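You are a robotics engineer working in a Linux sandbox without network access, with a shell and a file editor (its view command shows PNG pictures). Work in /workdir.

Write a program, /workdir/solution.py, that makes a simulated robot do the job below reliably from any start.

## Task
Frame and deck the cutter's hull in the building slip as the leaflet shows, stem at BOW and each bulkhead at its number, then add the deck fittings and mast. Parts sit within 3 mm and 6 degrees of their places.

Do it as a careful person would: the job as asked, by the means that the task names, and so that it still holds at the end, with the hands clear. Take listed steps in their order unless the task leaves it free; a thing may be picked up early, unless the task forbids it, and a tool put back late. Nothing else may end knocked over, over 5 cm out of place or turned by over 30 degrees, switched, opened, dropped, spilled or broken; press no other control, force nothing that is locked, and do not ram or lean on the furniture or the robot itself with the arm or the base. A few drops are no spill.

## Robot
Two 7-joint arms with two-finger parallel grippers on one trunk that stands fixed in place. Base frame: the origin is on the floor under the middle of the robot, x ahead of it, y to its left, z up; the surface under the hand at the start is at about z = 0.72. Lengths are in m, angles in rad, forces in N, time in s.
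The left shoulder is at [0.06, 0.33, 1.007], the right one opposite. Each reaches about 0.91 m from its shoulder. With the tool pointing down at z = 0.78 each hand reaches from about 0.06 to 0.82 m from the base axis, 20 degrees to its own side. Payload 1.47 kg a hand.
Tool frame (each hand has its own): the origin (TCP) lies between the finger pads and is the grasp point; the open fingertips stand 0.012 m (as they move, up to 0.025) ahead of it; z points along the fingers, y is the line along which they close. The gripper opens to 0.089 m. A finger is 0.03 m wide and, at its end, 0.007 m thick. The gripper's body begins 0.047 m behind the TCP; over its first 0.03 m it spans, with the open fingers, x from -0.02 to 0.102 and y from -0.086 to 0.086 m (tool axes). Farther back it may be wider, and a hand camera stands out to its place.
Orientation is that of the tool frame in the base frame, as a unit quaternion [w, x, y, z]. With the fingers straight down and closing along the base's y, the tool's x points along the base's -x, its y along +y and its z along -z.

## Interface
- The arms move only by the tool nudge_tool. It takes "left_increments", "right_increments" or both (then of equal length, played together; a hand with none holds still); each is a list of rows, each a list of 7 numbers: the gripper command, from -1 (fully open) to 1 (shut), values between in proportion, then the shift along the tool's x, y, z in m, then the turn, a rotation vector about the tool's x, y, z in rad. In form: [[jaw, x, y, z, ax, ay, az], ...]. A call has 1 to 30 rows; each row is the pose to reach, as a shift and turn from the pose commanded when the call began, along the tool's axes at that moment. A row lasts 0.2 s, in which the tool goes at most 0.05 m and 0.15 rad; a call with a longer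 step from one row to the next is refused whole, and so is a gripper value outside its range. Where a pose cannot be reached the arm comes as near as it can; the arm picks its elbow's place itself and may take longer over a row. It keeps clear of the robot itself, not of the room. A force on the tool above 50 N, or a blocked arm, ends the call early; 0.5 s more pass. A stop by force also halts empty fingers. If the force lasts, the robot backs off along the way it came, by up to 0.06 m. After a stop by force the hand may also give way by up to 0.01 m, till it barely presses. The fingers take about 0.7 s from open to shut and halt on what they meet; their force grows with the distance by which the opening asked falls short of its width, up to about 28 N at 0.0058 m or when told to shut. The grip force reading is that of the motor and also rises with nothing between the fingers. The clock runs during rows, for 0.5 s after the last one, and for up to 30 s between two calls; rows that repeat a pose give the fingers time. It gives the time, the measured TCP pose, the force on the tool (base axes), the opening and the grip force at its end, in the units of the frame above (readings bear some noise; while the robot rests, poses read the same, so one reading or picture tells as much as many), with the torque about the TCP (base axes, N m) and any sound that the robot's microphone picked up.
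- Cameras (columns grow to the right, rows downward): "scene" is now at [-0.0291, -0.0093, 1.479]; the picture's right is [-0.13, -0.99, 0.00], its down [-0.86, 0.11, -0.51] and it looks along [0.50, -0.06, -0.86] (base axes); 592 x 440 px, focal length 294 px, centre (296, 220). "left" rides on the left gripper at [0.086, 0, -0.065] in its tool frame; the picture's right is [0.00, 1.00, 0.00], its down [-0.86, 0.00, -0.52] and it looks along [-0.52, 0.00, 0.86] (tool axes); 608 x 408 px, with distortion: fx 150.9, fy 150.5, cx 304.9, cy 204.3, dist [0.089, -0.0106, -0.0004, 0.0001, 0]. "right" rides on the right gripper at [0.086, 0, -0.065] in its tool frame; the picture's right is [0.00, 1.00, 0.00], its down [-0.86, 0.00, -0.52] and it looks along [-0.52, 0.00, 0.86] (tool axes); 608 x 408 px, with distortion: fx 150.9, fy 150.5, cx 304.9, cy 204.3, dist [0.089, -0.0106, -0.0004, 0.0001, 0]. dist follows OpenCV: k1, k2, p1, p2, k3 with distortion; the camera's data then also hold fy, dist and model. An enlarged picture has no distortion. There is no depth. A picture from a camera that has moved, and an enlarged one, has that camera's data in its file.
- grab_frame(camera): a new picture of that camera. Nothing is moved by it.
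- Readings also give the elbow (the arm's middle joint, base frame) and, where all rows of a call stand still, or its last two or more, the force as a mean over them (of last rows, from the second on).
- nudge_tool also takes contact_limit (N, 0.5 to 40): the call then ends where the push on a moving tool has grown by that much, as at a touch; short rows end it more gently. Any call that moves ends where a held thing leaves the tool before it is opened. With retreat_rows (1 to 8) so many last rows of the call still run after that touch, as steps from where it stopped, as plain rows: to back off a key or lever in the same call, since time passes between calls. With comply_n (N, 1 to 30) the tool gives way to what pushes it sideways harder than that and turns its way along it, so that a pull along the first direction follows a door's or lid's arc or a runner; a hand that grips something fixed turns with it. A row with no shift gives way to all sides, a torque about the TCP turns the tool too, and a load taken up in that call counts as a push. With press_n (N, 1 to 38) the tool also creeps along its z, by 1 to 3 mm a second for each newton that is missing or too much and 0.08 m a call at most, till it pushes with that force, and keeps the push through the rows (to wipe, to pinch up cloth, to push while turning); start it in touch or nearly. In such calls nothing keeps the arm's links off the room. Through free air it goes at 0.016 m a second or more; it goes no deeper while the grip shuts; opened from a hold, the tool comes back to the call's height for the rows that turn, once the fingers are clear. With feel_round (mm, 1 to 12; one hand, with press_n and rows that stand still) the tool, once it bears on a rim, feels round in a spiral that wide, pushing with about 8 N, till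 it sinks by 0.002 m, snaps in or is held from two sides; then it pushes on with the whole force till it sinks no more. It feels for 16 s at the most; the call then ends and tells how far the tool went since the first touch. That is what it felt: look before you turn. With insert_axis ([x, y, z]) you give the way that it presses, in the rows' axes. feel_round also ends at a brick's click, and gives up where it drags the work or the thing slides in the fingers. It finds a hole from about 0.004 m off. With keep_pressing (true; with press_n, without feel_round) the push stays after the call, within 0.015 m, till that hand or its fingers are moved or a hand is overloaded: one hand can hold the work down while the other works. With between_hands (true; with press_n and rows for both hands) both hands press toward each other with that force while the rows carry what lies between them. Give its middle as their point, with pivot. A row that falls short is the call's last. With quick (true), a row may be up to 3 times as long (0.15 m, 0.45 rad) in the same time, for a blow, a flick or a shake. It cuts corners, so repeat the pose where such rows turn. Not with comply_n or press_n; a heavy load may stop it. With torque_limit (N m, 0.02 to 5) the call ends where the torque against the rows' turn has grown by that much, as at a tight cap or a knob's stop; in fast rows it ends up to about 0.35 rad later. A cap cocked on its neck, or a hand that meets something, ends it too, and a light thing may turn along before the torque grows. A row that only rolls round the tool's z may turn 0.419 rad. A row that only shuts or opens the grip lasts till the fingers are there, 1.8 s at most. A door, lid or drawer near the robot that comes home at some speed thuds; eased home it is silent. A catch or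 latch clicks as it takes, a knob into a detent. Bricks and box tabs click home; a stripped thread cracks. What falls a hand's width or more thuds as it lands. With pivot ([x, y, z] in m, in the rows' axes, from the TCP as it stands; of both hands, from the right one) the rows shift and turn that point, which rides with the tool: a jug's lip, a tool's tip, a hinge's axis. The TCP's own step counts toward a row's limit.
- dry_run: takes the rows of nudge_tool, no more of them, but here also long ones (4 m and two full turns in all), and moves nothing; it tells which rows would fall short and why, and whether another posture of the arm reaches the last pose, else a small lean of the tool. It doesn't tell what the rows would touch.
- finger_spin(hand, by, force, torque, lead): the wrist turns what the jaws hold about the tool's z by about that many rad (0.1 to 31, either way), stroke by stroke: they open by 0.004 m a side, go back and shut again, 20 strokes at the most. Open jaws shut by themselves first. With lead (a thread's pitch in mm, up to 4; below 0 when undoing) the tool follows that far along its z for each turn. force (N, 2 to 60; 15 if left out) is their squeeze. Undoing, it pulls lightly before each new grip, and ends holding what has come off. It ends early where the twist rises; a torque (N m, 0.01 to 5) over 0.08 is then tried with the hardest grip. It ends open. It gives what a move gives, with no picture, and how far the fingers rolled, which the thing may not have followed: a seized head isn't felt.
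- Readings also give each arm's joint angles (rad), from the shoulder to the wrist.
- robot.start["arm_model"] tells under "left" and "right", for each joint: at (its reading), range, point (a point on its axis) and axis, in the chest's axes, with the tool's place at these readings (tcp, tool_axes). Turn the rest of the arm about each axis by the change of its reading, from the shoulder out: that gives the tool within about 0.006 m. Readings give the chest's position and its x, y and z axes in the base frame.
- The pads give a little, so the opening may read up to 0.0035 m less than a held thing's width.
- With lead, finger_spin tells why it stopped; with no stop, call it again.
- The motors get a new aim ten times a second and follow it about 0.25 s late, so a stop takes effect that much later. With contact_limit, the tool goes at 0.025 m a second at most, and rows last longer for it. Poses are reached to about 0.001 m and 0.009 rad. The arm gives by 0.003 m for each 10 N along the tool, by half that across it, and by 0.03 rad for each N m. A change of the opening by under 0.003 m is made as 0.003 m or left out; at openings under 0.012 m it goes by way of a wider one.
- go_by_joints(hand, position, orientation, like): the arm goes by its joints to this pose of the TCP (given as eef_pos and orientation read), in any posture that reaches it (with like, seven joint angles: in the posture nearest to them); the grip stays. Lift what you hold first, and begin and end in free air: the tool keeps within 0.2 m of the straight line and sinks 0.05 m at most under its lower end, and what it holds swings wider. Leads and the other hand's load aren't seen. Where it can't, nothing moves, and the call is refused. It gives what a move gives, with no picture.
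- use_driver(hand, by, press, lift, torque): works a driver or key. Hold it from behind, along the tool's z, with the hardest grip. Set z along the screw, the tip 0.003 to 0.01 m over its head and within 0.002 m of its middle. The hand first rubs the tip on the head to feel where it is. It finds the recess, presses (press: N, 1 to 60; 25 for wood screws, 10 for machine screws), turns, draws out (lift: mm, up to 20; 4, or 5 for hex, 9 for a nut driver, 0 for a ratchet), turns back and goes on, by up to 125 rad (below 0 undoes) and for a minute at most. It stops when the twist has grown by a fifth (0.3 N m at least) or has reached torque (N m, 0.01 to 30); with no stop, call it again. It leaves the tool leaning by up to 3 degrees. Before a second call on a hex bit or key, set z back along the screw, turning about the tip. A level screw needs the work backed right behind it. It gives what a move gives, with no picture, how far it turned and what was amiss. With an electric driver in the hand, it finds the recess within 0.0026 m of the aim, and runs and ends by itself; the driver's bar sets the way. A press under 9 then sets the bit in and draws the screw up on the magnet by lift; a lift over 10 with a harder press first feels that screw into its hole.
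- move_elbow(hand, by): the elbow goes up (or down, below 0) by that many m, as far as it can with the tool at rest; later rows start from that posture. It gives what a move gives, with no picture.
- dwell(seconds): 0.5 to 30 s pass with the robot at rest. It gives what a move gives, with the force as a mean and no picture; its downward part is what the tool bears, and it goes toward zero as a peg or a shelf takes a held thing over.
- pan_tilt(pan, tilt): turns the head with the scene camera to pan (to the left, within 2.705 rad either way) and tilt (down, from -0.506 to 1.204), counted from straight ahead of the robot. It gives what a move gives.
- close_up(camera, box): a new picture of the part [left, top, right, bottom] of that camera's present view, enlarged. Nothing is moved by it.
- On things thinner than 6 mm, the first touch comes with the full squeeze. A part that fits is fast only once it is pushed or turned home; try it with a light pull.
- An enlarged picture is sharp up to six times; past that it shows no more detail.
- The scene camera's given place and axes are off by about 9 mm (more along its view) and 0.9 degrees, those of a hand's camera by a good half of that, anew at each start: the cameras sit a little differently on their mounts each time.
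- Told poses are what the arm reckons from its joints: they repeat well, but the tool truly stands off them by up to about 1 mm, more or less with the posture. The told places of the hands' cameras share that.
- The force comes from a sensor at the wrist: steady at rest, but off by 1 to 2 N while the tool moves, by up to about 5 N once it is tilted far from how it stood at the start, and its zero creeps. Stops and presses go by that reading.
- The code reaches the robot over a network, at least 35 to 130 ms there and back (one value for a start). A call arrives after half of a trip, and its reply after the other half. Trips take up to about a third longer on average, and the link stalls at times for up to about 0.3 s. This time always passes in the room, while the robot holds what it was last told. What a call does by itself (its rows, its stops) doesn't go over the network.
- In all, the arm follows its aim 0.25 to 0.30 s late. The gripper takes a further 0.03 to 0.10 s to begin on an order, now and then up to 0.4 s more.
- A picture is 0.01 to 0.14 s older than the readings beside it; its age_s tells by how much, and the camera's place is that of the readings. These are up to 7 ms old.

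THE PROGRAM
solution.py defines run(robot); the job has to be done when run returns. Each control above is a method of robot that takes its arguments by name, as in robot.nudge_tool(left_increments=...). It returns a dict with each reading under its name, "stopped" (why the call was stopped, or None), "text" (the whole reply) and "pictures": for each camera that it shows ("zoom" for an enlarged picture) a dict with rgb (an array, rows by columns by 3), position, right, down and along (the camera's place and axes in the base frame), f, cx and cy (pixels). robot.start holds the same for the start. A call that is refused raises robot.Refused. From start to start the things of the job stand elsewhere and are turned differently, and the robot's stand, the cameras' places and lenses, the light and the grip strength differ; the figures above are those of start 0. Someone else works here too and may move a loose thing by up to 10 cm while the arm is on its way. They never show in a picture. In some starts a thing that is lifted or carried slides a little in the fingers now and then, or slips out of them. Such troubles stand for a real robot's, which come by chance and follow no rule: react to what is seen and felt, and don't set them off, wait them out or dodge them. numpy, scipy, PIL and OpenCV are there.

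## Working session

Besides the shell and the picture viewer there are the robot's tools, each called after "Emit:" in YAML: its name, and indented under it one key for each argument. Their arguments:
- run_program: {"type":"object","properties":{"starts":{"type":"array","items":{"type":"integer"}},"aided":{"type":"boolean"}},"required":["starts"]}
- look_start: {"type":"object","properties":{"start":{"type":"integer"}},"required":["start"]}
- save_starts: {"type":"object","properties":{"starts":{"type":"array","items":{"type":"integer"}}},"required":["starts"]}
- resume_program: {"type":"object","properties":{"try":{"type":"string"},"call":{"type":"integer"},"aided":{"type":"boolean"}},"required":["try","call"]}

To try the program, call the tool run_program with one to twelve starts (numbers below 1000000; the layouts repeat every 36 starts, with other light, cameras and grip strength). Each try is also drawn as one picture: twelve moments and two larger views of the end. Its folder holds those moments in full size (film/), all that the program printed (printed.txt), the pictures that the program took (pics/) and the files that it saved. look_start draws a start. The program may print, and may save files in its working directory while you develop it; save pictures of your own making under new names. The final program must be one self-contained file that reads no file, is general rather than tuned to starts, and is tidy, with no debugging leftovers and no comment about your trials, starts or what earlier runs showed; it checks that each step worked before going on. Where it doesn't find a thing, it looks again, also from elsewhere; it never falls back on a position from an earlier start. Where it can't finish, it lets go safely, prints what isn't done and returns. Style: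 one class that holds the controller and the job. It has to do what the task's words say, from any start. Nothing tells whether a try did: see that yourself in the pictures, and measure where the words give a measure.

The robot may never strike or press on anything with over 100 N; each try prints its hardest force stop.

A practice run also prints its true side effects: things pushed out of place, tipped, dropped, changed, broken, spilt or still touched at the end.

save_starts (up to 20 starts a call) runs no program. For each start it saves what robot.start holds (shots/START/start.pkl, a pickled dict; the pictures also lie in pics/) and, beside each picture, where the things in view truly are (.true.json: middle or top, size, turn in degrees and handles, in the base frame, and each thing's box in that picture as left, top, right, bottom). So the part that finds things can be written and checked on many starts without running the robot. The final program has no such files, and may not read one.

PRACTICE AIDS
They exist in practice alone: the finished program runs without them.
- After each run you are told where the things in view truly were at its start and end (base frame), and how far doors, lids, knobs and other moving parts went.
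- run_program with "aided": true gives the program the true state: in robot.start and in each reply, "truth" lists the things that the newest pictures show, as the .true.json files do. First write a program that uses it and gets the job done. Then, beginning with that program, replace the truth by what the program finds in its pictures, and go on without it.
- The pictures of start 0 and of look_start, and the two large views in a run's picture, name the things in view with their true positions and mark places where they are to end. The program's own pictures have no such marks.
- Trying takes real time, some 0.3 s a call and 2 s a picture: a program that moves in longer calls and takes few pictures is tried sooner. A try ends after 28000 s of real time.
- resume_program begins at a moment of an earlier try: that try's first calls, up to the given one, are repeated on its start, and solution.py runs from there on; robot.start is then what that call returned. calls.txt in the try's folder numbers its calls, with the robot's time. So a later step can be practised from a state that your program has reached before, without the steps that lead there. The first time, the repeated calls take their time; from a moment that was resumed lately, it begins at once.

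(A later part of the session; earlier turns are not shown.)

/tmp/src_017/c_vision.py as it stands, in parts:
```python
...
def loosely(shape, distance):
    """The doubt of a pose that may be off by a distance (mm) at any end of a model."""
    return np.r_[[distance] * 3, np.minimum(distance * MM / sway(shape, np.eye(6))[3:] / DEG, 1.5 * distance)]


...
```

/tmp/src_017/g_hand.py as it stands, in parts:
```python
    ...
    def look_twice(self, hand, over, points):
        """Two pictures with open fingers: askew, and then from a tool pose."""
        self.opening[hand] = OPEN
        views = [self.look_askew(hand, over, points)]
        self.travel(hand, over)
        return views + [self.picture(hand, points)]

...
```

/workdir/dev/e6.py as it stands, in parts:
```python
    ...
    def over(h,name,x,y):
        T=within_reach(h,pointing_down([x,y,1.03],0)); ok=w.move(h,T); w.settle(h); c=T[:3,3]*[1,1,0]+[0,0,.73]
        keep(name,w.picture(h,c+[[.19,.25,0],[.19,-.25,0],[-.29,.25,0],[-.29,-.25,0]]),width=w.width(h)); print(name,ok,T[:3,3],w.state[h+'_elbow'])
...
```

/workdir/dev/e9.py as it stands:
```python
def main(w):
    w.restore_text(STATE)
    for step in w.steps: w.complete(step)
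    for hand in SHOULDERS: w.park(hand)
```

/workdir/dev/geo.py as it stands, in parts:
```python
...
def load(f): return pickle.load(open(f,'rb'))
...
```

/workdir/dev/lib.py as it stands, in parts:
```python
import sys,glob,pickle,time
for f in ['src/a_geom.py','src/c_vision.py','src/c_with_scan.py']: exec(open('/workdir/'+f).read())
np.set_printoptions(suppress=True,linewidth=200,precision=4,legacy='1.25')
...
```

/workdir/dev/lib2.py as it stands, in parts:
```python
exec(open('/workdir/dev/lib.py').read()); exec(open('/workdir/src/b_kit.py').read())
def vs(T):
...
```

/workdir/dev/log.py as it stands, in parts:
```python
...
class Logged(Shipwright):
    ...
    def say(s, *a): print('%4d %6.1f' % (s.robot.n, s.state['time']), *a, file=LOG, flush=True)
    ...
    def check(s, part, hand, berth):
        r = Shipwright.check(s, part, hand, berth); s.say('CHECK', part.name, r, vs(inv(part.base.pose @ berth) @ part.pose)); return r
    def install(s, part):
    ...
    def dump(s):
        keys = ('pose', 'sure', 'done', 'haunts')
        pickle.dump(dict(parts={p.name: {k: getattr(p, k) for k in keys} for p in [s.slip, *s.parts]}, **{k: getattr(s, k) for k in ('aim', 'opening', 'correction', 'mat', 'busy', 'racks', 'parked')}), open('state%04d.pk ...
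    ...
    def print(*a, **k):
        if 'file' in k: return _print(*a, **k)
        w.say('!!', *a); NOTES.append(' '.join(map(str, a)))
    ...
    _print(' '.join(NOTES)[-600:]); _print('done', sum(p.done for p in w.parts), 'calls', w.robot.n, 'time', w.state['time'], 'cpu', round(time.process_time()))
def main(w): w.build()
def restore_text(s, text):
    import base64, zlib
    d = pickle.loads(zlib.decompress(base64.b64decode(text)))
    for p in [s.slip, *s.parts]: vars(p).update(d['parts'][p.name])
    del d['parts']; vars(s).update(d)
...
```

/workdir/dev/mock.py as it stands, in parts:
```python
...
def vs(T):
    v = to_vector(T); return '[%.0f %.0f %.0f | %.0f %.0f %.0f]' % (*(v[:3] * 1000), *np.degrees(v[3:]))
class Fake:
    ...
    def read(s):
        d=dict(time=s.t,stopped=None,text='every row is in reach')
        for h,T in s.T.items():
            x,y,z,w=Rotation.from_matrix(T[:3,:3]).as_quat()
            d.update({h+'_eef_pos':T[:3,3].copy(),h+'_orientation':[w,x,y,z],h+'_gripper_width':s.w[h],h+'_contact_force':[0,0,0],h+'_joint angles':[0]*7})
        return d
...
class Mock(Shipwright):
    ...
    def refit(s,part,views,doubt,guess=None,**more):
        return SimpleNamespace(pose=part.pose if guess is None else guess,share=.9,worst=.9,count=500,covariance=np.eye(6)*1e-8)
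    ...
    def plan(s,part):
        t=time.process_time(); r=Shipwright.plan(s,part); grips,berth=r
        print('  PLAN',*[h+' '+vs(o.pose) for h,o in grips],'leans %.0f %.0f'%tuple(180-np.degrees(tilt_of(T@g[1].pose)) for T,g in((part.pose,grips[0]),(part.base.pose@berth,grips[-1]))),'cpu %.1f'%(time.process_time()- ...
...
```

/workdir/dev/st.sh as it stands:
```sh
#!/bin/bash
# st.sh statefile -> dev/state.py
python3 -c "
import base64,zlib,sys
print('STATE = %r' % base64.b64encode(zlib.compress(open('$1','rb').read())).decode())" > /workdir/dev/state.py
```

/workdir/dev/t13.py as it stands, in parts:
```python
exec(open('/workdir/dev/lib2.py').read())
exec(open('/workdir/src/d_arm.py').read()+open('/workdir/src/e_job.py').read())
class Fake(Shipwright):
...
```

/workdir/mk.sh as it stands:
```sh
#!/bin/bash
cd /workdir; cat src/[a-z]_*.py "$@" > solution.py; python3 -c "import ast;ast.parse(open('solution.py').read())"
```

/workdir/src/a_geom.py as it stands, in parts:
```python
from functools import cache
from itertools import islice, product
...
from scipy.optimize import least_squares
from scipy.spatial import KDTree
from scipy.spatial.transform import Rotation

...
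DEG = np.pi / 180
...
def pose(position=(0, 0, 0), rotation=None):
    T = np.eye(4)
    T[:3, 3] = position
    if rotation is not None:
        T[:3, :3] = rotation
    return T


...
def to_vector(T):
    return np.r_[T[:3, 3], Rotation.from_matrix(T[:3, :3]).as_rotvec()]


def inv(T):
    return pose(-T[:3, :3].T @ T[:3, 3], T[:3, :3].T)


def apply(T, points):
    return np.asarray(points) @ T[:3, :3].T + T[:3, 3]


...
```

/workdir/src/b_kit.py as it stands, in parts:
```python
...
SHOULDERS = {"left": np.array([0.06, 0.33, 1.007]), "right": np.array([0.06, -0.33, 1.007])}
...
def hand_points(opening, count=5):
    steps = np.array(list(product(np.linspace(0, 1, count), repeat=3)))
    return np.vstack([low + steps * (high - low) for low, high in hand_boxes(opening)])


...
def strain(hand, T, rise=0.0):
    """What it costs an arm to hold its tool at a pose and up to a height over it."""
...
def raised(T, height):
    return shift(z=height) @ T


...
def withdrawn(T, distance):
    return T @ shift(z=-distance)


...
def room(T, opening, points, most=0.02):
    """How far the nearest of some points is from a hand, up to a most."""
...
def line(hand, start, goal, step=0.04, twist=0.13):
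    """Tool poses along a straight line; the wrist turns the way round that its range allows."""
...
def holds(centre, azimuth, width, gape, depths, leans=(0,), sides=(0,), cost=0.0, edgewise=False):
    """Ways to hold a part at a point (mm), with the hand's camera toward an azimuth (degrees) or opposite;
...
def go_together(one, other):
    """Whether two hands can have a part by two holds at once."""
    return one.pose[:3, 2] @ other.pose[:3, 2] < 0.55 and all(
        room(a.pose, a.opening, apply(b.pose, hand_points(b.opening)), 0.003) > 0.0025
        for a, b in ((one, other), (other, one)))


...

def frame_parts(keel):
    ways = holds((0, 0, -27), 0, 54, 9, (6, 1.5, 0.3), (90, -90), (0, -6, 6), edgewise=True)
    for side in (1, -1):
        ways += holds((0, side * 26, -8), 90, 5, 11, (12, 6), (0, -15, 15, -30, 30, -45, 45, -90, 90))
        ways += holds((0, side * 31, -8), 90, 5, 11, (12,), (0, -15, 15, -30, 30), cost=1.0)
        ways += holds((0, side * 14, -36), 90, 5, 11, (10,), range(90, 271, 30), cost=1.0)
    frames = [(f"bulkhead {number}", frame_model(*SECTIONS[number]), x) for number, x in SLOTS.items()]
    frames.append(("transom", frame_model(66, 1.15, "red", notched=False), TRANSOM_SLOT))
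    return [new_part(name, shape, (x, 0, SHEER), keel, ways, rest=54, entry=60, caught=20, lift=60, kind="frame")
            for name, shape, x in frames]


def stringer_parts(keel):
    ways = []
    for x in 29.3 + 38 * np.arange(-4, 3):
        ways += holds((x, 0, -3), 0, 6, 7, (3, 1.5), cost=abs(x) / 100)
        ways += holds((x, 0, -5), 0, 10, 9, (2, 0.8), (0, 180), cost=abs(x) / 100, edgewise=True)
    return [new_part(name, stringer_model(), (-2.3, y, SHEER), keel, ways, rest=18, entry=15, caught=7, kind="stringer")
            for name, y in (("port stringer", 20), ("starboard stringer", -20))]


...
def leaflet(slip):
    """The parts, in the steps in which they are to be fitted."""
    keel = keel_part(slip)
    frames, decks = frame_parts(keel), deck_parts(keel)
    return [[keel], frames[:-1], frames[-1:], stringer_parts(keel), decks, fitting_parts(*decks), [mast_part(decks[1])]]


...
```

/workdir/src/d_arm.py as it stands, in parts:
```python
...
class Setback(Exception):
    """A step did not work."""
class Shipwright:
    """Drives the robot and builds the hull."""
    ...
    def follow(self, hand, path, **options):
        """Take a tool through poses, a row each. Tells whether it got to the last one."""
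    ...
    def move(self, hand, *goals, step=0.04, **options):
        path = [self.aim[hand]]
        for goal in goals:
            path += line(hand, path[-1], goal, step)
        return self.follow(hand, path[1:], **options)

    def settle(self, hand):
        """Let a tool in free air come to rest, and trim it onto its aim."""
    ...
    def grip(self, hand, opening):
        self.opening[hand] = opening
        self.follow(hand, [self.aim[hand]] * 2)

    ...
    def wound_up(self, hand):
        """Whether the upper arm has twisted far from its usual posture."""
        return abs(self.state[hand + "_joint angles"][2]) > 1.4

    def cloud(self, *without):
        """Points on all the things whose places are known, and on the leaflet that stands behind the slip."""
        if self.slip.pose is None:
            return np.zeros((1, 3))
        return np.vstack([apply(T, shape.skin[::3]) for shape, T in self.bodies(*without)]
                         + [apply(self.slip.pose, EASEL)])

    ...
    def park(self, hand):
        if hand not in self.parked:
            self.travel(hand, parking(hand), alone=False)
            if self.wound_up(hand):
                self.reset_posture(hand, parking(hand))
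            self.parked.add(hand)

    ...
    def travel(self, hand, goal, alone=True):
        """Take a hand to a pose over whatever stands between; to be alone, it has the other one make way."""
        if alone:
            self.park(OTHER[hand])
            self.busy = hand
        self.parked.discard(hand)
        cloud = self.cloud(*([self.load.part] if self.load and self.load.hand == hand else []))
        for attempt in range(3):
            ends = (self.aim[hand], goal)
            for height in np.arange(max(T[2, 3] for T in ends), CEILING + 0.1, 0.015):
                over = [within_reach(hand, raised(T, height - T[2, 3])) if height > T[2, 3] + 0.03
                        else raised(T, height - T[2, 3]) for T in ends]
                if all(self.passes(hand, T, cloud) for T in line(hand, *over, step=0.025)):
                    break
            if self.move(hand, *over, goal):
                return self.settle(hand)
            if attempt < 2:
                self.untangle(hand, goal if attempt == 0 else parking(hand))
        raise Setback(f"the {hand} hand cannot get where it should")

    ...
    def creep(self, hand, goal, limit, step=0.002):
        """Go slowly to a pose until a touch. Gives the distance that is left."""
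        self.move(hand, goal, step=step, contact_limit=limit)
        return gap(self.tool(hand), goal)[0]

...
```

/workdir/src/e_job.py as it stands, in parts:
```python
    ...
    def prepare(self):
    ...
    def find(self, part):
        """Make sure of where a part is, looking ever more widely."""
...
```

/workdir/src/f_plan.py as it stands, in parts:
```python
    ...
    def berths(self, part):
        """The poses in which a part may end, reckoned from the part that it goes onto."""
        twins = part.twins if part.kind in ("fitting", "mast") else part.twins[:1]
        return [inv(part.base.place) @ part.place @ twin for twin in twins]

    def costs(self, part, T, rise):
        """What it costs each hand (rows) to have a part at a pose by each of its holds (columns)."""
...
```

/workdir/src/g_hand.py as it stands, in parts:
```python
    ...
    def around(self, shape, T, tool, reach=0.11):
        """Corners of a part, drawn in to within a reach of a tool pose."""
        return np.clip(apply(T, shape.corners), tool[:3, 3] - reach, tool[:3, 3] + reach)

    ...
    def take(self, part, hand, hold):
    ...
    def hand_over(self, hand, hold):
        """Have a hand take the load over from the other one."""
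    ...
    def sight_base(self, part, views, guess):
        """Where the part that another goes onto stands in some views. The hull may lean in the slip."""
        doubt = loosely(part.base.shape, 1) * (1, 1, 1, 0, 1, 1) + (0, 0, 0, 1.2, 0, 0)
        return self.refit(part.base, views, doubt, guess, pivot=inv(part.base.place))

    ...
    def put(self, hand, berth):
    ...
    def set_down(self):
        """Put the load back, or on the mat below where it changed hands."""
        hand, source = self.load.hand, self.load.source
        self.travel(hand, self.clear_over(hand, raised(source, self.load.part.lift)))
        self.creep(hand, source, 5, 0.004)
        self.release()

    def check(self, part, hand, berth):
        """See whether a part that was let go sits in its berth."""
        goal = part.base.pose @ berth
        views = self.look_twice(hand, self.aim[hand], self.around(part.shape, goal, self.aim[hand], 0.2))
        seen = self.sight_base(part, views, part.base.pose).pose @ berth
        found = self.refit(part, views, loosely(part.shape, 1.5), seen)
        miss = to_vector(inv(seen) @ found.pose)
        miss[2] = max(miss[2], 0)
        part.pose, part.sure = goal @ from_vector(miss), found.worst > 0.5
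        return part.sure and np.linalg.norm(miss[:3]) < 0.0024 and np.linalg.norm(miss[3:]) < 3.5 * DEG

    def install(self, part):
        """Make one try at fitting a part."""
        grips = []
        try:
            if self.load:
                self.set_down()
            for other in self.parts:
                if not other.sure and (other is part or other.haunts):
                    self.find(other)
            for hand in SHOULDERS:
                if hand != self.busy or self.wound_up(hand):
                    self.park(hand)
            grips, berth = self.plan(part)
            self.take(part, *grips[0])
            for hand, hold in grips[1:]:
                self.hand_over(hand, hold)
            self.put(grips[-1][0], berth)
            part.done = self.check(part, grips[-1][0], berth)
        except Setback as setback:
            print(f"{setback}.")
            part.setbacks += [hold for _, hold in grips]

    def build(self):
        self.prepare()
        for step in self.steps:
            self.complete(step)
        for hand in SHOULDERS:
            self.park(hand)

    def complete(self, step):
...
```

```bash
cd /workdir && cat > dev/t27.py <<'EOF'
exec(open('/workdir/dev/mock.py').read().split("if __name__")[0])
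m=Mock('runs/015_start0/state0697.pkl')
print([(p.name,p.done) for p in m.parts if not p.done])
for nm in ('port stringer','starboard stringer'):
    p=m.P[nm]; print(nm,vs(p.pose))
p=m.P['starboard stringer']
a=m.costs(p,p.pose,p.lift); b=m.costs(p,p.base.pose@m.berths(p)[0],.025)
print(np.isfinite(a).sum(1),np.isfinite(b).sum(1))
T=p.base.pose@m.berths(p)[0]; c=m.cloud(p)
for k,h in enumerate(p.holds):
    if abs(h.pose[2,2])>.9: print(vs(h.pose),a[:,k],b[:,k],'%.1f'%(1000*room(T@h.pose,h.opening,c)),'%.1f'%(1000*room(p.pose@h.pose,h.opening,c)))
EOF
OMP_NUM_THREADS=1 python3 dev/t27.py
```

```text
[('starboard stringer', False), ('aft deck', False), ('fore deck', False), ('windlass', False), ('grating', False), ('skylight', False), ('companion', False), ('mast', False)]
port stringer [468 -91 815 | -1 1 -90]
starboard stringer [357 -32 747 | -0 0 -90]
[0 0] [16 16]
[-123 0 19 | 180 0 0] [inf inf] [1.6005 1.7462] 1.0 -1.5
[-123 0 20 | 180 0 0] [inf inf] [1.6005 1.7462] 1.0 -1.5
[-123 -0 19 | 0 180 0] [inf inf] [1.7361 1.5904] 1.0 -1.5
[-123 -0 20 | 0 180 0] [inf inf] [1.7361 1.5904] 1.0 -1.5
[-85 0 19 | 180 0 0] [inf inf] [1.6011 1.7473] 1.0 -6.7
[-85 0 20 | 180 0 0] [inf inf] [1.6011 1.7473] 1.0 -6.7
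[-85 -0 19 | 0 180 0] [inf inf] [1.7486 1.6025] 1.0 -6.7
[-85 -0 20 | 0 180 0] [inf inf] [1.7486 1.6025] 1.0 -6.7
[-47 0 19 | 180 0 0] [inf inf] [inf inf] -2.5 -12.5
[-47 0 20 | 180 0 0] [inf inf] [inf inf] -2.2 -12.5
[-47 -0 19 | 0 180 0] [inf inf] [inf inf] -2.5 -12.5
[-47 -0 20 | 0 180 0] [inf inf] [inf inf] -2.2 -12.5
[-9 0 19 | 180 0 0] [inf inf] [inf inf] -2.1 -14.9
[-9 0 20 | 180 0 0] [inf inf] [inf inf] -1.7 -14.9
[-9 -0 19 | 0 180 0] [inf inf] [inf inf] -2.1 -14.9
[-9 -0 20 | 0 180 0] [inf inf] [inf inf] -1.7 -14.9
[29 0 19 | 180 0 0] [inf inf] [1.6831 1.8236] 0.8 -14.9
[29 0 20 | 180 0 0] [inf inf] [1.6831 1.8236] 0.8 -14.9
[29 -0 19 | 0 180 0] [inf inf] [1.8598 1.7193] 0.8 -14.9
[29 -0 20 | 0 180 0] [inf inf] [1.8598 1.7193] 0.8 -14.9
[67 0 19 | 180 0 0] [inf inf] [inf inf] -2.5 -14.8
[67 0 20 | 180 0 0] [inf inf] [inf inf] -2.5 -14.8
[67 -0 19 | 0 180 0] [inf inf] [inf inf] -2.5 -14.8
[67 -0 20 | 0 180 0] [inf inf] [inf inf] -2.5 -14.8
[105 0 19 | 180 0 0] [inf inf] [1.7328 1.8639] 0.7 -14.7
[105 0 20 | 180 0 0] [inf inf] [1.7328 1.8639] 0.7 -14.7
[105 -0 19 | 0 180 0] [inf inf] [1.9245 1.7935] 0.7 -14.7
[105 -0 20 | 0 180 0] [inf inf] [1.9245 1.7935] 0.7 -14.7
```

```bash
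cd /workdir && grep -v "   fit" runs/017_start8/log.txt | head -50 | cut -c1-200; python3 - <<'EOF'
import pickle,glob,numpy as np
for f in ['runs/015_start0/state0137.pkl','runs/015_start8/state0157.pkl','runs/015_start15/state0158.pkl','runs/015_start29/state0164.pkl']:
    d=pickle.load(open(f,'rb'))['parts']; S=np.linalg.inv(d['slip']['pose'])
    print(f,[(k,np.round((S@d[k]['pose'])[:3,3]*1000)) for k in ('port stringer','starboard stringer','keel','mast') if d[k]['pose'] is not None])
EOF
```

```text
   2 1044.9 ===== transom
   4 1051.2    SHORT left [-1.20 0.10 -11.30 | -0.11 -0.00 0.00] [360.00 462.00 1030.00 | 180.00 0.00 0.00] [-2.222, 1.009, 2.302, 2.251, -0.684, 1.674, 0.298] []
  10 1058.6 PLAN transom left hold [-0.00 -26.00 10.63 | 127.28 127.28 0.00] final True leans 1 0 cpu 0.5
  19 1073.8    creep left 0.86 F [ 0.4 -0.4 -0.2] w 16.3
  21 1078.3    creep left 0.45 F [ 0.6 -0.3 -0.6] w 4.8
  35 1097.1    STOP left stopped in row 22 (left hand): the force on the tool changed by as much as  F [ 0.2 -0.4 -0.4] w 0.0048
  35 1097.1    creep left 26.16 F [ 0.2 -0.4 -0.4] w 4.8
  37 1099.7    STOP left stopped in row 4 (left hand): the force on the tool changed by as much as w F [ 0.2 -0.2 -0.5] w 0.0048
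  37 1099.7    creep left 26.17 F [ 0.2 -0.2 -0.5] w 4.8
  39 1104.4    creep left 0.89 F [-1.7 -0.2  0.7] w 4.8
  52 1127.1 CHECK transom True [-0.09 -0.33 -1.80 | 0.71 0.09 0.15]
  52 1127.1 ===== port stringer
  54 1127.1 PLAN port stringer left hold [29.30 0.00 18.69 | 180.00 0.00 0.00] final True leans 1 0 cpu 0.6
  63 1140.6    creep left 0.40 F [ 0.1 -0.5 -0.1] w 13.1
  65 1144.1    creep left 0.45 F [ 0.1 -0.4 -0.6] w 6.0
  79 1162.0    creep left 0.34 F [ 0.6 -0.1  0.4] w 6.0
  89 1179.8 CHECK port stringer True [-1.44 0.02 0.68 | -1.51 0.24 0.02]
  89 1179.8 ===== starboard stringer
  91 1179.8 PLAN starboard stringer left hold [-84.70 0.00 18.69 | 180.00 0.00 0.00] final True leans 1 0 cpu 0.5
 102 1195.0    STOP left stopped in row 1 (left hand): the force on the tool passed its limit at 103 F [0.5 0.2 0.3] w 0.0191
 106 1201.0    STOP left stopped in row 11 (left hand): the force on the tool changed by as much as  F [ 0.2 -0.3  0.7] w 0.0136
 106 1201.0    creep left 14.31 F [ 0.2 -0.3  0.7] w 13.6
 106 1201.0 !! the fingers met something on their way to the starboard stringer.
 124 1228.2 make_out starboard stringer -> starboard stringer v[19, 20, 21] [407.45 -81.26 746.99 | -0.42 0.40 -89.87] tilt 1 sh 0.98/0.98 col 0.45
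 124 1228.2 found starboard stringer [407.45 -81.26 746.99 | -0.42 0.40 -89.87]
 126 1228.2 PLAN starboard stringer right hold [-122.70 -0.00 18.69 | 0.00 180.00 0.00] final True leans 1 0 cpu 0.7
 137 1246.6    creep left 0.39 F [-0.5  0.4  0.2] w 12.4
 139 1249.8    creep left 0.62 F [-1.   0.5 -0.2] w 6.0
 156 1272.8    creep left 0.32 F [-1.   0.4  1.3] w 6.0
 166 1291.6 CHECK starboard stringer True [-0.44 -0.41 -0.66 | -0.82 0.14 -0.14]
 166 1291.6 ===== aft deck
 168 1291.6 PLAN aft deck right hold [29.65 -32.90 20.43 | 0.00 180.00 0.00] final True leans 1 0 cpu 0.1
 179 1308.9    creep left 0.65 F [-0.9  0.5  0.2] w 40.7
 181 1312.1    creep left 0.71 F [-1.   1.  -0.4] w 33.1
 200 1338.6    creep left 1.55 F [-0.9  0.6  0.8] w 33.1
 210 1357.7 CHECK aft deck True [0.27 -0.07 0.24 | 0.15 -0.05 0.28]
 210 1357.7 ===== fore deck
 212 1357.7 PLAN fore deck right hold [-68.25 38.10 20.07 | 180.00 0.00 0.00] final True leans 1 0 cpu 0.1
 225 1378.5    creep left 0.67 F [-0.7  0.6  0.3] w 45.5
 227 1382.2    creep left 0.41 F [-0.8  0.8 -0.5] w 37.5
 245 1410.2    creep left 0.73 F [-0.9  0.4  0.1] w 37.5
 256 1430.1 CHECK fore deck True [0.88 0.08 -0.44 | 0.06 0.28 -0.19]
 256 1430.1 ===== windlass
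 258 1430.1 PLAN windlass right hold [0.00 0.00 27.18 | 180.00 0.00 0.00] final True leans 0 0 cpu 4.5
 267 1449.2    creep left 0.59 F [-1.   1.  -0.1] w 60.0
 269 1453.0    creep left 0.55 F [-0.8  0.5 -0.4] w 46.0
 289 1482.6    creep left 0.66 F [-1.2 -2.2  1.6] w 46.0
 301 1503.5 CHECK windlass True [0.62 0.24 0.06 | -0.05 0.30 -0.03]
 301 1503.5 ===== grating
 306 1512.9 PLAN grating right hold [0.00 0.00 26.45 | 180.00 0.00 0.00] final True leans 0 0 cpu 1.2
runs/015_start0/state0137.pkl [('port stringer', array([ -60., -130.,    2.])), ('starboard stringer', array([-60., -92.,   2.])), ('keel', array([ -1.,  99., -15.])), ('mast', array([260.,  87., -13.]))]
runs/015_start8/state0157.pkl [('port stringer', array([ -60., -130.,    3.])), ('starboard stringer', array([-60., -92.,   3.])), ('keel', array([  0.,  98., -16.])), ('mast', array([262.,  84., -14.]))]
runs/015_start15/state0158.pkl [('port stringer', array([ -60., -130.,    2.])), ('starboard stringer', array([-60., -92.,   3.])), ('keel', array([ -1.,  99., -14.])), ('mast', array([259.,  86., -13.]))]
runs/015_start29/state0164.pkl [('port stringer', array([ -60., -130.,    3.])), ('starboard stringer', array([-60., -92.,   3.])), ('keel', array([ -0.,  98., -16.]))]
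```

```bash
cd /workdir && python3 - <<'EOF'
import re
f='src/b_kit.py'; s=open(f).read()
s=s.replace("ways += holds((x, 0, -3), 0, 6, 7, (3, 1.5), cost=abs(x) / 100)","ways += holds((x, 0, -3), 0, 6, 7, (3, 1.5), (0, -18, 18), cost=abs(x) / 100)")
open(f,'w').write(s)
f='src/a_geom.py'; s=open(f).read()
s=s.replace("from scipy.spatial import KDTree\n","")
open(f,'w').write(s)
EOF
python3 -c "
import json
d=json.load(open('shots/0/pics/000_scene.true.json')) if __import__('os').path.exists('shots/0/pics/000_scene.true.json') else None
print(type(d)); 
for t in (d if isinstance(d,list) else d.get('things',d)): print(t)
" | cut -c1-220; export OMP_NUM_THREADS=1; (python3 dev/mock.py runs/015_start15/state0158.pkl > /tmp/m15.txt 2>&1 &  python3 dev/mock.py runs/015_start29/state0164.pkl > /tmp/m29.txt 2>&1; wait); cat /tmp/m15.txt /tmp/m29.txt | cut -c1-170
```

```text
<class 'dict'>
{'name': 'false keel', 'centre': [0.548, -0.105, 0.77], 'size': [0.386, 0.018, 0.082], 'yaw': -90.0, 'tilt': 0, 'foot_top_z': [0.729, 0.811], 'box': [242, 156, 369, 188]}
{'name': 'bulkhead', 'centre': [0.388, 0.245, 0.756], 'size': [0.005, 0.062, 0.054], 'yaw': 0.0, 'tilt': 0, 'foot_top_z': [0.729, 0.783], 'box': [176, 227, 200, 238]}
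{'name': 'bulkhead', 'centre': [0.524, 0.245, 0.756], 'size': [0.005, 0.084, 0.054], 'yaw': 0.0, 'tilt': 0, 'foot_top_z': [0.729, 0.783], 'box': [176, 187, 205, 198]}
{'name': 'bulkhead', 'centre': [0.286, 0.245, 0.756], 'size': [0.005, 0.1, 0.054], 'yaw': 0.0, 'tilt': 0, 'foot_top_z': [0.729, 0.783], 'box': [165, 261, 206, 272]}
{'name': 'bulkhead', 'centre': [0.456, 0.245, 0.756], 'size': [0.005, 0.11, 0.054], 'yaw': 0.0, 'tilt': 0, 'foot_top_z': [0.729, 0.783], 'box': [169, 206, 209, 218]}
{'name': 'bulkhead', 'centre': [0.558, 0.245, 0.756], 'size': [0.005, 0.114, 0.054], 'yaw': 0.0, 'tilt': 0, 'foot_top_z': [0.729, 0.783], 'box': [172, 178, 211, 191]}
{'name': 'bulkhead', 'centre': [0.354, 0.245, 0.756], 'size': [0.005, 0.106, 0.054], 'yaw': 0.0, 'tilt': 0, 'foot_top_z': [0.729, 0.783], 'box': [167, 237, 208, 250]}
{'name': 'bulkhead', 'centre': [0.49, 0.245, 0.756], 'size': [0.005, 0.096, 0.054], 'yaw': 0.0, 'tilt': 0, 'foot_top_z': [0.729, 0.783], 'box': [173, 196, 207, 208]}
{'name': 'bulkhead', 'centre': [0.32, 0.245, 0.756], 'size': [0.005, 0.088, 0.054], 'yaw': 0.0, 'tilt': 0, 'foot_top_z': [0.729, 0.783], 'box': [169, 249, 203, 260]}
{'name': 'bulkhead', 'centre': [0.422, 0.245, 0.756], 'size': [0.005, 0.076, 0.054], 'yaw': 0.0, 'tilt': 0, 'foot_top_z': [0.729, 0.783], 'box': [174, 216, 202, 228]}
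{'name': 'transom', 'centre': [0.515, 0.143, 0.756], 'size': [0.005, 0.066, 0.054], 'yaw': -90.0, 'tilt': 0, 'foot_top_z': [0.729, 0.783], 'box': [224, 179, 229, 200]}
{'name': 'deck stringer', 'centre': [0.358, -0.032, 0.742], 'size': [0.33, 0.006, 0.01], 'yaw': -90.0, 'tilt': 0, 'foot_top_z': [0.737, 0.747], 'box': [231, 225, 347, 242]}
{'name': 'deck stringer', 'centre': [0.32, -0.032, 0.742], 'size': [0.33, 0.006, 0.01], 'yaw': -90.0, 'tilt': 0, 'foot_top_z': [0.737, 0.747], 'box': [232, 237, 350, 255]}
{'name': 'aft deck', 'centre': [0.307, -0.303, 0.743], 'size': [0.143, 0.106, 0.005], 'yaw': -90.0, 'tilt': 0, 'foot_top_z': [0.741, 0.746], 'box': [360, 218, 419, 252]}
{'name': 'fore deck', 'centre': [0.462, -0.462, 0.743], 'size': [0.224, 0.114, 0.005], 'yaw': 0.0, 'tilt': 0, 'foot_top_z': [0.741, 0.746], 'box': [405, 159, 454, 220]}
{'name': 'skylight', 'centre': [0.227, 0.038, 0.736], 'size': [0.034, 0.032, 0.022], 'yaw': 18.0, 'tilt': 29, 'foot_top_z': [0.718, 0.754], 'box': [261, 273, 277, 290]}
{'keel': 42, 'bulkhead 1': 156, 'bulkhead 2': 148, 'bulkhead 3': 144, 'bulkhead 4': 144, 'bulkhead 5': 144, 'bulkhead 6': 144, 'bulkhead 7': 144, 'bulkhead 8': 148, 'bulk
== keel tilt 0
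  PLAN right [10 -0 67 | 0 180 0] leans 0 0 cpu 0.2
     tight take/look_twice/travel right ease 4.2
     tight take/seize/seize right ease 4.2
== bulkhead 1 tilt 1
  PLAN right [-0 -29 4 | -119 -119 -16] leans 15 15 cpu 0.6
== bulkhead 2 tilt 1
  PLAN left [0 37 3 | 110 110 -30] right [-0 -35 8 | -110 -110 -30] leans 30 30 cpu 0.7
  MEET [560 -48 853 | 0 0 -20] leans 30 30
== bulkhead 3 tilt 0
  PLAN right [-0 -31 5 | 127 127 0] leans 0 0 cpu 0.6
== bulkhead 4 tilt 1
  PLAN left [-0 -35 8 | -110 -110 -30] leans 30 30 cpu 0.6
     tight put/lower left env 0.6
     tight put/release left env 0.6
== bulkhead 5 tilt 0
  PLAN left [0 32 3 | 110 110 -30] right [-0 -35 8 | -110 110 30] leans 30 30 cpu 0.7
  MEET [560 -46 833 | 0 0 0] leans 30 30
== bulkhead 6 tilt 0
  PLAN right [-0 -29 4 | -119 -119 -16] leans 15 15 cpu 0.7
== bulkhead 7 tilt 0
  PLAN left [-0 -29 4 | -119 -119 -16] leans 15 15 cpu 0.6
== bulkhead 8 tilt 1
  PLAN left [-0 -26 5 | 127 127 0] leans 1 0 cpu 0.6
== bulkhead 9 tilt 0
  PLAN left [-0 -26 5 | 127 127 0] leans 0 0 cpu 0.6
== transom tilt 1
  PLAN left [-0 -26 5 | 127 127 0] leans 1 0 cpu 0.6
     tight put/release left env 1.5
== port stringer tilt 1
  PLAN right [29 -0 19 | 0 180 0] leans 1 0 cpu 1.3
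     tight put/lower right env 1.0
     tight put/release right env 1.0
== starboard stringer tilt 0
  PLAN right [-129 -0 18 | 0 162 0] left [-9 -23 -5 | -90 -0 -0] right [29 -0 19 | 0 180 0] leans 18 0 cpu 1.8
  MEET [504 -15 941 | -34 -55 141] leans 45 45
  MEET [570 -43 896 | -14 84 -139] leans 28 62
     tight put/lower right env 1.0
     tight put/release right env 1.0
== aft deck tilt 0
  PLAN right [30 -33 20 | 0 180 0] leans 0 0 cpu 0.1
     tight put/lower right env 1.7
     tight put/release right env 2.3
== fore deck tilt 1
  PLAN right [-68 38 20 | 180 0 0] leans 1 0 cpu 0.1
     tight put/lower right env 1.7
== windlass tilt 108
  PLAN right [18 -0 -3 | 90 -0 -156] left [-14 0 30 | 156 0 90] leans 12 60 cpu 2.8
  MEET [551 -49 919 | -52 17 -92] leans 90 90
     tight take/seize/seize right floor -1.6
     tight hand_over/seize/seize left hands -2.0
     tight hand_over right hands 0.4
== grating tilt 14
  PLAN right [0 0 29 | 180 0 0] leans 14 0 cpu 4.8
== skylight tilt 0
  PLAN right [-0 -0 28 | 0 180 0] leans 0 0 cpu 5.4
== companion tilt 23
  PLAN right [4 -0 30 | -0 -165 -0] leans 19 15 cpu 5.4
== mast tilt 0
  PLAN right [-3 -3 162 | -160 -66 -21] leans 15 15 cpu 3.0
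527 980.2999999999959
{'keel': 42, 'bulkhead 1': 156, 'bulkhead 2': 148, 'bulkhead 3': 144, 'bulkhead 4': 144, 'bulkhead 5': 144, 'bulkhead 6': 144, 'bulkhead 7': 144, 'bulkhead 8': 148, 'bulk
== keel tilt 0
  PLAN right [10 -0 67 | 0 180 0] leans 0 0 cpu 0.2
== bulkhead 1 tilt 1
  PLAN right [-0 26 5 | 127 127 0] leans 1 0 cpu 0.6
== bulkhead 2 tilt 0
  PLAN right [-0 -26 5 | 127 127 0] leans 0 0 cpu 0.6
== bulkhead 3 tilt 0
  PLAN right [-0 -31 5 | 127 127 0] leans 0 0 cpu 0.5
== bulkhead 4 tilt 1
  PLAN right [-0 31 5 | 127 127 0] leans 1 0 cpu 0.6
== bulkhead 5 tilt 0
  PLAN right [-0 -26 5 | 127 127 0] leans 0 0 cpu 0.6
== bulkhead 6 tilt 0
  PLAN right [-0 26 5 | 127 127 0] leans 0 0 cpu 0.4
== bulkhead 7 tilt 0
  PLAN right [-0 26 5 | 127 127 0] leans 0 0 cpu 0.4
== bulkhead 8 tilt 1
  PLAN right [-0 26 5 | 127 127 0] leans 1 0 cpu 0.4
== bulkhead 9 tilt 1
  PLAN right [-0 26 5 | 127 127 0] leans 1 0 cpu 0.4
== transom tilt 1
  PLAN right [-0 26 5 | 127 127 0] leans 1 0 cpu 0.7
     tight put/release right env 1.5
== port stringer tilt 1
  PLAN right [29 -0 19 | 0 180 0] leans 1 0 cpu 1.4
     tight put/lower right env 1.0
     tight put/release right env 1.0
== starboard stringer tilt 1
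  PLAN right [-129 -0 18 | 0 162 0] left [-9 -23 -5 | -90 -0 -0] right [29 -0 19 | 0 180 0] leans 18 0 cpu 1.4
  MEET [354 -48 941 | -34 -55 141] leans 45 45
  MEET [422 -84 888 | -6 39 -155] leans 62 28
     tight put/travel/park/travel left ease -10.3
     tight put/lower right env 1.0
     tight put/release right env 1.0
== aft deck tilt 0
  PLAN right [30 -33 20 | 180 0 0] leans 0 0 cpu 0.1
     tight put/lower right env 1.7
     tight put/release right env 2.3
== fore deck tilt 0
  PLAN right [-68 38 20 | 180 0 0] leans 0 0 cpu 0.0
     tight put/lower right env 1.7
== windlass tilt 0
  PLAN right [0 0 27 | 180 0 0] leans 0 0 cpu 3.5
== grating tilt 0
  PLAN right [0 0 26 | 180 0 0] leans 0 0 cpu 4.9
== skylight tilt 0
  PLAN right [0 0 28 | 180 0 0] leans 0 0 cpu 5.2
== companion tilt 0
  PLAN right [0 0 31 | 180 0 0] leans 0 0 cpu 4.8
unknown mast
454 807.9999999999961
```

```bash
cd /workdir && python3 - <<'EOF'
def sub(f,a,b):
    s=open(f).read(); assert s.count(a)==1,(f,a,s.count(a)); open(f,'w').write(s.replace(a,b))
B='src/b_kit.py'; D='src/d_arm.py'; G='src/g_hand.py'
sub(B,"""        ways += holds((x, 0, -3), 0, 6, 7, (3, 1.5), (0, -18, 18), cost=abs(x) / 100)
""","""        ways += holds((x, 0, -3), 0, 6, 7, (3, 1.5), cost=abs(x) / 100)
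        ways += holds((x, 0, 0), 0, 6, 7, (3.5,), (-18, 18), (-3.5, 3.5), cost=abs(x) / 100)
""")
sub(B,"""    return one.pose[:3, 2] @ other.pose[:3, 2] < 0.55 and all(
        room(a.pose, a.opening, apply(b.pose, hand_points(b.opening)), 0.003) > 0.0025
        for a, b in ((one, other), (other, one)))
""","""    return all(room(withdrawn(a.pose, back), wide, apply(b.pose, hand_points(b.width, 7)), 0.003) > 0.0025
               and room(b.pose, b.width, apply(withdrawn(a.pose, back), hand_points(wide, 7)), 0.003) > 0.0025
               for back, open_ in ((0, True), (0, False), (0.015, True))
               for a, b in ((one, other), (other, one)) for wide in [a.opening if open_ else a.width])
""")
sub(D,"""            if self.move(hand, *over, goal):
                return self.settle(hand)
""","""            path = [*line(hand, ends[0], over[0]), *line(hand, *over), *line(hand, over[1], goal, step=0.015)]
            if self.follow(hand, path):
                return self.settle(hand)
""")
s=open(G).read()
i=s.index("    def check(self"); 
s=s[:i]+'''    def check(self, part, hand, berth):
        """See whether a part that was let go sits in its berth."""
        goal = part.base.pose @ berth
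        views = self.look_twice(hand, self.aim[hand], self.around(part.shape, goal, self.aim[hand], 0.2))
        seen = self.sight_base(part, views, part.base.pose).pose @ berth
        found = self.refit(part, views, loosely(part.shape, 1.5), seen)
        miss = to_vector(inv(seen) @ found.pose)
        miss[2] = max(miss[2], 0)
        part.sure = found.worst > 0.5
        part.done = part.sure and np.linalg.norm(miss[:3]) < 0.0024 and np.linalg.norm(miss[3:]) < 3.5 * DEG
        part.pose = goal if part.done else found.pose

    def true_up(self):
        """See whether the hull stands upright in the slip; if it leans, right it by the stem head."""
        keel, deck = self.parts[0], self.parts[-1].base
        hand, hold = min(product(SHOULDERS, stem_holds()), key=lambda grip: strain(grip[0], keel.pose @ grip[1].pose))
        pick = keel.pose @ hold.pose
        for _ in range(4):
            views = self.look_twice(hand, raised(pick, 0.12), self.around(self.slip.shape, self.slip.pose, pick, 0.15))
            slip = self.refit(self.slip, views, loosely(self.slip.shape, 1)).pose
            found = self.refit(deck, views, (1, 2, 1, 1.2, 0.3, 0.3), slip @ deck.place)
            if abs((inv(slip) @ found.pose)[1, 3]) < 0.0015:
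                return
            self.opening[hand] = hold.opening
            self.move(hand, raised(pick, 0.04), step=0.01)
            if self.creep(hand, pick, 6, 0.004) < 0.003:
                self.grip(hand, 0)
                self.grip(hand, hold.opening)
            self.move(hand, raised(pick, 0.04), step=0.008)
        raise Setback("the hull leans in the slip")

    # ------------------------------------------------------------ the job

    def install(self, part):
        """Make one try at fitting a part."""
        grips = []
        try:
            if self.load:
                self.set_down()
            for other in self.parts:
                if not other.sure and (other is part or other.haunts):
                    self.find(other)
            for hand in SHOULDERS:
                if hand != self.busy or self.wound_up(hand):
                    self.park(hand)
            grips, berth = self.plan(part)
            self.take(part, *grips[0])
            for hand, hold in grips[1:]:
                self.hand_over(hand, hold)
            self.put(grips[-1][0], berth)
            self.check(part, grips[-1][0], berth)
        except (Setback, self.robot.Refused) as setback:
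            print(f"Setback: {setback}.")
        part.setbacks += [hold for _, hold in grips]

    def complete(self, step):
        """Fit the parts of one step of the leaflet. One that fails twice running waits for the others."""
        for part in 4 * step:
            for _ in range(2):
                if not part.done:
                    self.install(part)
        if not all(part.done for part in step):
            raise Setback("a part could not be fitted")

    def stand_clear(self):
        """Put down what is held, and take both hands away."""
        for _ in range(3):
            with suppress(Setback, self.robot.Refused):
                if self.load:
                    self.set_down()
                for hand in SHOULDERS:
                    self.park(hand)

    def build(self):
        try:
            self.prepare()
            for step in self.steps:
                self.complete(step)
            self.true_up()
            print("The hull is framed, decked and fitted out.")
        except (Setback, self.robot.Refused) as setback:
            print(f"Stopped: {setback}. Not fitted: {[part.name for part in self.parts if not part.done]}")
        finally:
            self.stand_clear()


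def run(robot):
    Shipwright(robot).build()
'''
open(G,'w').write(s)
sub('src/a_geom.py',"from functools import cache","from contextlib import suppress\nfrom functools import cache")
sub(B,'''def frame_parts(keel):''','''def stem_holds():
    return holds((213, 0, 70), 0, 5, 20, (8,), (0, -15, 15, -30, 30))


def frame_parts(keel):''')
L='dev/log.py'
sub(L,"""        r = Shipwright.check(s, part, hand, berth); s.say('CHECK', part.name, r, vs(inv(part.base.pose @ berth) @ part.pose)); return r""","""        Shipwright.check(s, part, hand, berth); s.say('CHECK', part.name, part.done, vs(inv(part.base.pose @ berth) @ part.pose))
    def true_up(s): s.say('===== true up'); s.dump(); Shipwright.true_up(s)""")
open('dev/e9.py','w').write('''def main(w):
    w.restore_text(STATE)
    w.prepare = lambda: None
    w.build()
''')
EOF
./mk.sh && python3 dev/lint.py; cat >> dev/mock.py <<'EOF'
EOF
cat > dev/t28.py <<'EOF'
exec(open('/workdir/dev/mock.py').read().split("if __name__")[0])
m=Mock('runs/015_start15/state0158.pkl')
for p in m.parts:
    if p.kind in('keel','frame'): p.pose=m.slip.pose@p.place; p.done=True
for nm in ('port stringer','starboard stringer','aft deck','fore deck','windlass'): m.install(m.P[nm])
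k=m.parts[0]; c=m.cloud(k)
for h in stem_holds(): print(vs(h.pose),'%.1f %.1f %.1f'%(1000*room(k.pose@h.pose,h.opening,c),1000*room(k.pose@h.pose,h.width,c),1000*room(h.pose,h.opening,k.shape.skin)),[strain(x,k.pose@h.pose) for x in SHOULDERS])
EOF
OMP_NUM_THREADS=1 python3 dev/t28.py
```

```text
unused globals []
unused methods []
unknown self attrs []
long lines [843, 1485, 1553, 1561, 1576]
unused local calibrate {'miss'}
unused local lower {'peck'}
== port stringer tilt 1
  PLAN right [29 -0 19 | 0 180 0] leans 1 0 cpu 1.5
     tight put/lower right env 1.0
     tight put/release right env 1.0
== starboard stringer tilt 0
  PLAN left [-126 0 21 | 178 0 28] leans 18 18 cpu 1.8
     tight put/lower left env 2.4
     tight put/release left env 2.2
== aft deck tilt 0
  PLAN right [30 -33 20 | 0 180 0] leans 0 0 cpu 0.1
     tight put/lower right env 1.7
     tight put/release right env 2.3
== fore deck tilt 1
  PLAN right [-68 38 20 | 180 0 0] leans 1 0 cpu 0.1
     tight put/lower right env 1.7
== windlass tilt 108
  PLAN right [15 -0 4 | 0 -75 -0] left [0 -0 -9 | -0 -0 -90] right [0 0 27 | 180 0 0] leans 3 0 cpu 12.6
  MEET [560 -43 863 | 106 -105 36] leans 38 38
  MEET [560 -38 939 | 90 -0 0] leans 90 90
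     tight take/seize/seize right floor -5.0
     tight take right floor -0.0
[213 0 87 | 180 0 0] 5.2 3.3 10.0 [inf, 0.15286250467662435]
[217 0 86 | 178 -0 -23] 4.9 2.8 10.0 [inf, 0.5308376366335228]
[209 0 86 | 178 0 23] 4.3 1.5 10.0 [inf, 0.5732906709674801]
[221 0 84 | 174 -0 -47] 3.9 1.1 10.0 [inf, 1.1864103302725204]
[205 0 84 | 174 0 47] 2.9 -1.4 10.0 [inf, 1.26534416594553]
[213 -0 87 | 0 180 0] 5.2 3.3 10.0 [inf, 0.161296760682355]
[209 -0 86 | 0 165 0] 4.3 1.5 10.0 [inf, 0.5386230477978364]
[217 -0 86 | -0 -165 -0] 4.9 2.8 10.0 [inf, 0.5810760821317937]
[205 -0 84 | 0 150 0] 2.9 -1.4 10.0 [inf, 1.1926353618421974]
[221 -0 84 | -0 -150 -0] 3.9 1.1 10.0 [inf, 1.2715691975152068]
```

```bash
cd /workdir && dev/st.sh runs/015_start8/state0657.pkl && ./mk.sh dev/log.py dev/state.py dev/e9.py && cp -r src /tmp/src_019
```

```text
(no output)
```

Emit:
resume_program:
  try: "015_start8"
  call: 657
  aided: true

```text
start 8: the program ran to its end; ended at 1337 s after 320 calls; force stops 0; side effects: none; picture: runs/019_start8/film.png
truly, at the start (base frame, m): false keel middle [0.598, -0.155, 0.77], turned -90.0 degrees; bulkhead middle [0.438, 0.195, 0.756], turned 0.0 degrees; bulkhead middle [0.574, 0.195, 0.756], turned 0.0 degrees; bulkhead middle [0.336, 0.195, 0.756], turned 0.0 degrees; bulkhead middle [0.506, 0.195, 0.756], turned 0.0 degrees; bulkhead middle [0.608, 0.195, 0.756], turned 0.0 degrees; bulkhead middle [0.404, 0.195, 0.756], turned 0.0 degrees; bulkhead middle [0.54, 0.195, 0.756], turned 0.0 degrees; bulkhead middle [0.37, 0.195, 0.756], turned 0.0 degrees; bulkhead middle [0.472, 0.195, 0.756], turned 0.0 degrees; transom middle [0.565, 0.093, 0.756], turned -90.0 degrees; deck stringer middle [0.408, -0.082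, 0.742], turned -90.0 degrees; deck stringer middle [0.37, -0.082, 0.742], turned -90.0 degrees; aft deck middle [0.357, -0.353, 0.743], turned -90.0 degrees; fore deck middle [0.512, -0.512, 0.743], turned 0.0 degrees; skylight middle [0.278, 0.132, 0.736], turned -22.0 degrees
truly, at the end (base frame, m): false keel middle [0.5, -0.154, 0.786], turned -90.0 degrees; bulkhead middle [0.5, -0.301, 0.788], turned -90.0 degrees; bulkhead middle [0.5, -0.263, 0.788], turned -90.0 degrees; bulkhead middle [0.5, -0.225, 0.788], turned -90.0 degrees; bulkhead middle [0.5, -0.187, 0.788], turned -90.0 degrees; bulkhead middle [0.5, -0.149, 0.788], turned -90.0 degrees; bulkhead middle [0.5, -0.111, 0.788], turned -88.0 degrees; bulkhead middle [0.5, -0.073, 0.788], turned -91.0 degrees; bulkhead middle [0.5, -0.035, 0.788], turned -88.0 degrees; bulkhead middle [0.5, 0.003, 0.788], turned -88.0 degrees; transom middle [0.5, 0.029, 0.788], turned -89.0 degrees; deck stringer middle [0.48, -0.141, 0.81], turned -90.0 degrees; deck stringer middle [0.52, -0.139, 0.81], turned -90.0 degrees; aft deck middle [0.357, -0.353, 0.743], turned -90.0 degrees; fore deck middle [0.512, -0.512, 0.743], turned 0.0 degrees; skylight middle [0.277, 0.132, 0.736], turned -21.0 degrees
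k: there is no way to take the fore deck. Setback: there is no way to take the fore deck. Setback: there is no way to take the aft deck. Setback: there is no way to take the aft deck. Setback: there is no way to take the fore deck. Setback: there is no way to take the fore deck. Setback: there is no way to take the aft deck. Setback: there is no way to take the aft deck. Setback: there is no way to take the fore deck. Setback: there is no way to take the fore deck. Stopped: a part could not be fitted. Not fitted: ['aft deck', 'fore deck', 'windlass', 'grating', 'skylight', 'companion', 'mast']
done 13 calls 320 time 1336.5 cpu 24
```

```bash
cd /workdir; grep -v "   fit" runs/019_start8/log.txt | cut -c1-190 | head -70
```

```text
   2 1044.9 ===== transom
   4 1052.8    SHORT left [-1.40 -0.00 -10.80 | -0.11 0.34 -0.23] [360.00 462.00 1030.00 | 180.00 0.00 0.00] [-2.229, 1.012, 2.304, 2.257, -0.686, 1.67, 0.3] []
  10 1060.7 PLAN transom left [-0.00 -26.00 4.63 | 127.28 127.28 0.00] leans 1 0 cpu 0.7
  20 1079.9    creep left 0.54 F [ 0.3 -0.2 -0.2] w 16.3
  21 1081.1    seized transom left w 5.3 F [ 0.1 -1.2  0.1]
  22 1084.4    creep left 0.45 F [ 0.5 -0.3 -0.2] w 5.3
  35 1102.5    STOP left stopped in row 26 (left hand): the force on the tool changed by as much as  F [ 0.1 -0.1 -0.1] w 0.0053
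  35 1102.5    creep left 18.49 F [ 0.1 -0.1 -0.1] w 5.3
  43 1114.7 CHECK transom True [0.00 0.00 0.00 | 0.00 0.00 0.00]
  43 1114.7 ===== port stringer
  45 1114.7 PLAN port stringer left [29.30 0.00 18.69 | 180.00 0.00 0.00] leans 1 0 cpu 1.4
  54 1131.2    creep left 0.42 F [ 0.  -0.3  0.1] w 13.1
  55 1132.4    seized port stringer left w 6.0 F [ 0.1 -0.3  0.1]
  56 1134.2    creep left 0.26 F [ 0.  -0.2 -0.4] w 6.0
  66 1147.4    creep left 1.28 F [ 0.8 -0.3  1.8] w 6.0
  74 1159.9 CHECK port stringer False [-2.94 0.94 5.13 | -1.86 1.57 0.13]
  74 1159.9 ===== port stringer
  76 1159.9 PLAN port stringer left [-87.92 0.00 21.23 | 177.78 0.00 28.16] leans 16 18 cpu 0.8
  87 1177.5    creep left 0.69 F [ 0.3 -0.1  0.1] w 13.1
  88 1178.7    seized port stringer left w 6.0 F [ 0.3 -0.1  0.6]
  89 1180.6    creep left 0.55 F [ 0.1 -0.3 -0.2] w 6.0
 106 1199.7    STOP left stopped in row 10 (left hand): the force on the tool changed by as much as  F [ 0.5 -0.8  1. ] w 0.006
 106 1199.7    creep left 3.22 F [ 0.5 -0.8  1. ] w 6.0
 115 1213.2 CHECK port stringer False [-1.57 0.85 4.67 | -2.82 1.69 0.17]
 115 1213.2 ===== starboard stringer
 117 1213.2 PLAN starboard stringer left [-125.92 0.00 21.23 | 177.78 0.00 28.16] leans 18 18 cpu 1.8
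 126 1231.6    creep left 1.35 F [ 0.3 -0.6  0. ] w 13.1
 127 1232.8    seized starboard stringer left w 6.0 F [ 0.2 -0.5  0.6]
 128 1234.8    creep left 0.48 F [ 0.1 -0.4 -0.4] w 6.0
 144 1253.3    creep left 0.27 F [ 0.4 -0.5  0.1] w 6.0
 152 1265.6 CHECK starboard stringer True [0.00 0.00 0.00 | 0.00 0.00 0.00]
 152 1265.6 ===== port stringer
 154 1265.6 PLAN port stringer left [26.08 0.00 21.23 | 177.78 0.00 28.16] leans 16 18 cpu 0.8
 164 1281.8    creep left 0.69 F [ 0.3 -0.6  0. ] w 13.1
 165 1283.0    seized port stringer left w 6.0 F [ 0.2 -0.5  0. ]
 166 1284.9    creep left 0.95 F [ 0.5 -0.2 -0.3] w 6.0
 178 1299.2    creep left 0.31 F [ 0.3 -0.6  0.6] w 6.0
 189 1314.7 CHECK port stringer True [0.00 0.00 0.00 | 0.00 0.00 0.00]
 189 1314.7 ===== aft deck
 191 1314.7    cannot reach right [466.47 -69.45 840.70 | 127.08 127.28 0.27] ease 0.149
 193 1314.7    cannot reach right [532.27 -69.34 840.95 | 127.08 127.28 0.27] ease 0.153
 195 1314.7    cannot reach right [532.27 -69.34 840.95 | -127.26 127.06 -0.21] ease 0.116
 197 1314.7    cannot reach right [466.47 -69.45 840.70 | -127.26 127.06 -0.21] ease 0.106
 197 1314.7 !! Setback: there is no way to take the aft deck.
 197 1314.7 ===== aft deck
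 199 1314.7    cannot reach right [466.47 -69.45 840.70 | 127.08 127.28 0.27] ease 0.149
 201 1314.7    cannot reach right [532.27 -69.34 840.95 | 127.08 127.28 0.27] ease 0.153
 203 1314.7    cannot reach right [532.27 -69.34 840.95 | -127.26 127.06 -0.21] ease 0.116
 205 1314.7    cannot reach right [466.47 -69.45 840.70 | -127.26 127.06 -0.21] ease 0.106
 205 1314.7 !! Setback: there is no way to take the aft deck.
 205 1314.7 ===== fore deck
 207 1314.7    cannot reach right [537.60 -155.34 840.57 | -127.26 127.06 -0.21] ease 0.139
 209 1314.7    cannot reach right [461.40 -155.46 840.28 | -127.26 127.06 -0.21] ease 0.130
 211 1314.7    cannot reach right [461.40 -155.46 840.28 | 127.08 127.28 0.27] ease 0.143
 213 1314.7    cannot reach right [537.60 -155.34 840.57 | 127.08 127.28 0.27] ease 0.151
 213 1314.7 !! Setback: there is no way to take the fore deck.
 213 1314.7 ===== fore deck
 215 1314.7    cannot reach right [537.60 -155.34 840.57 | -127.26 127.06 -0.21] ease 0.139
 217 1314.7    cannot reach right [461.40 -155.46 840.28 | -127.26 127.06 -0.21] ease 0.130
 219 1314.7    cannot reach right [461.40 -155.46 840.28 | 127.08 127.28 0.27] ease 0.143
 221 1314.7    cannot reach right [537.60 -155.34 840.57 | 127.08 127.28 0.27] ease 0.151
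 221 1314.7 !! Setback: there is no way to take the fore deck.
 221 1314.7 ===== aft deck
 223 1314.7    cannot reach right [466.47 -69.45 840.70 | 127.08 127.28 0.27] ease 0.149
 225 1314.7    cannot reach right [532.27 -69.34 840.95 | 127.08 127.28 0.27] ease 0.153
 227 1314.7    cannot reach right [532.27 -69.34 840.95 | -127.26 127.06 -0.21] ease 0.116
 229 1314.7    cannot reach right [466.47 -69.45 840.70 | -127.26 127.06 -0.21] ease 0.106
 229 1314.7 !! Setback: there is no way to take the aft deck.
 229 1314.7 ===== aft deck
 231 1314.7    cannot reach right [466.47 -69.45 840.70 | 127.08 127.28 0.27] ease 0.149
```

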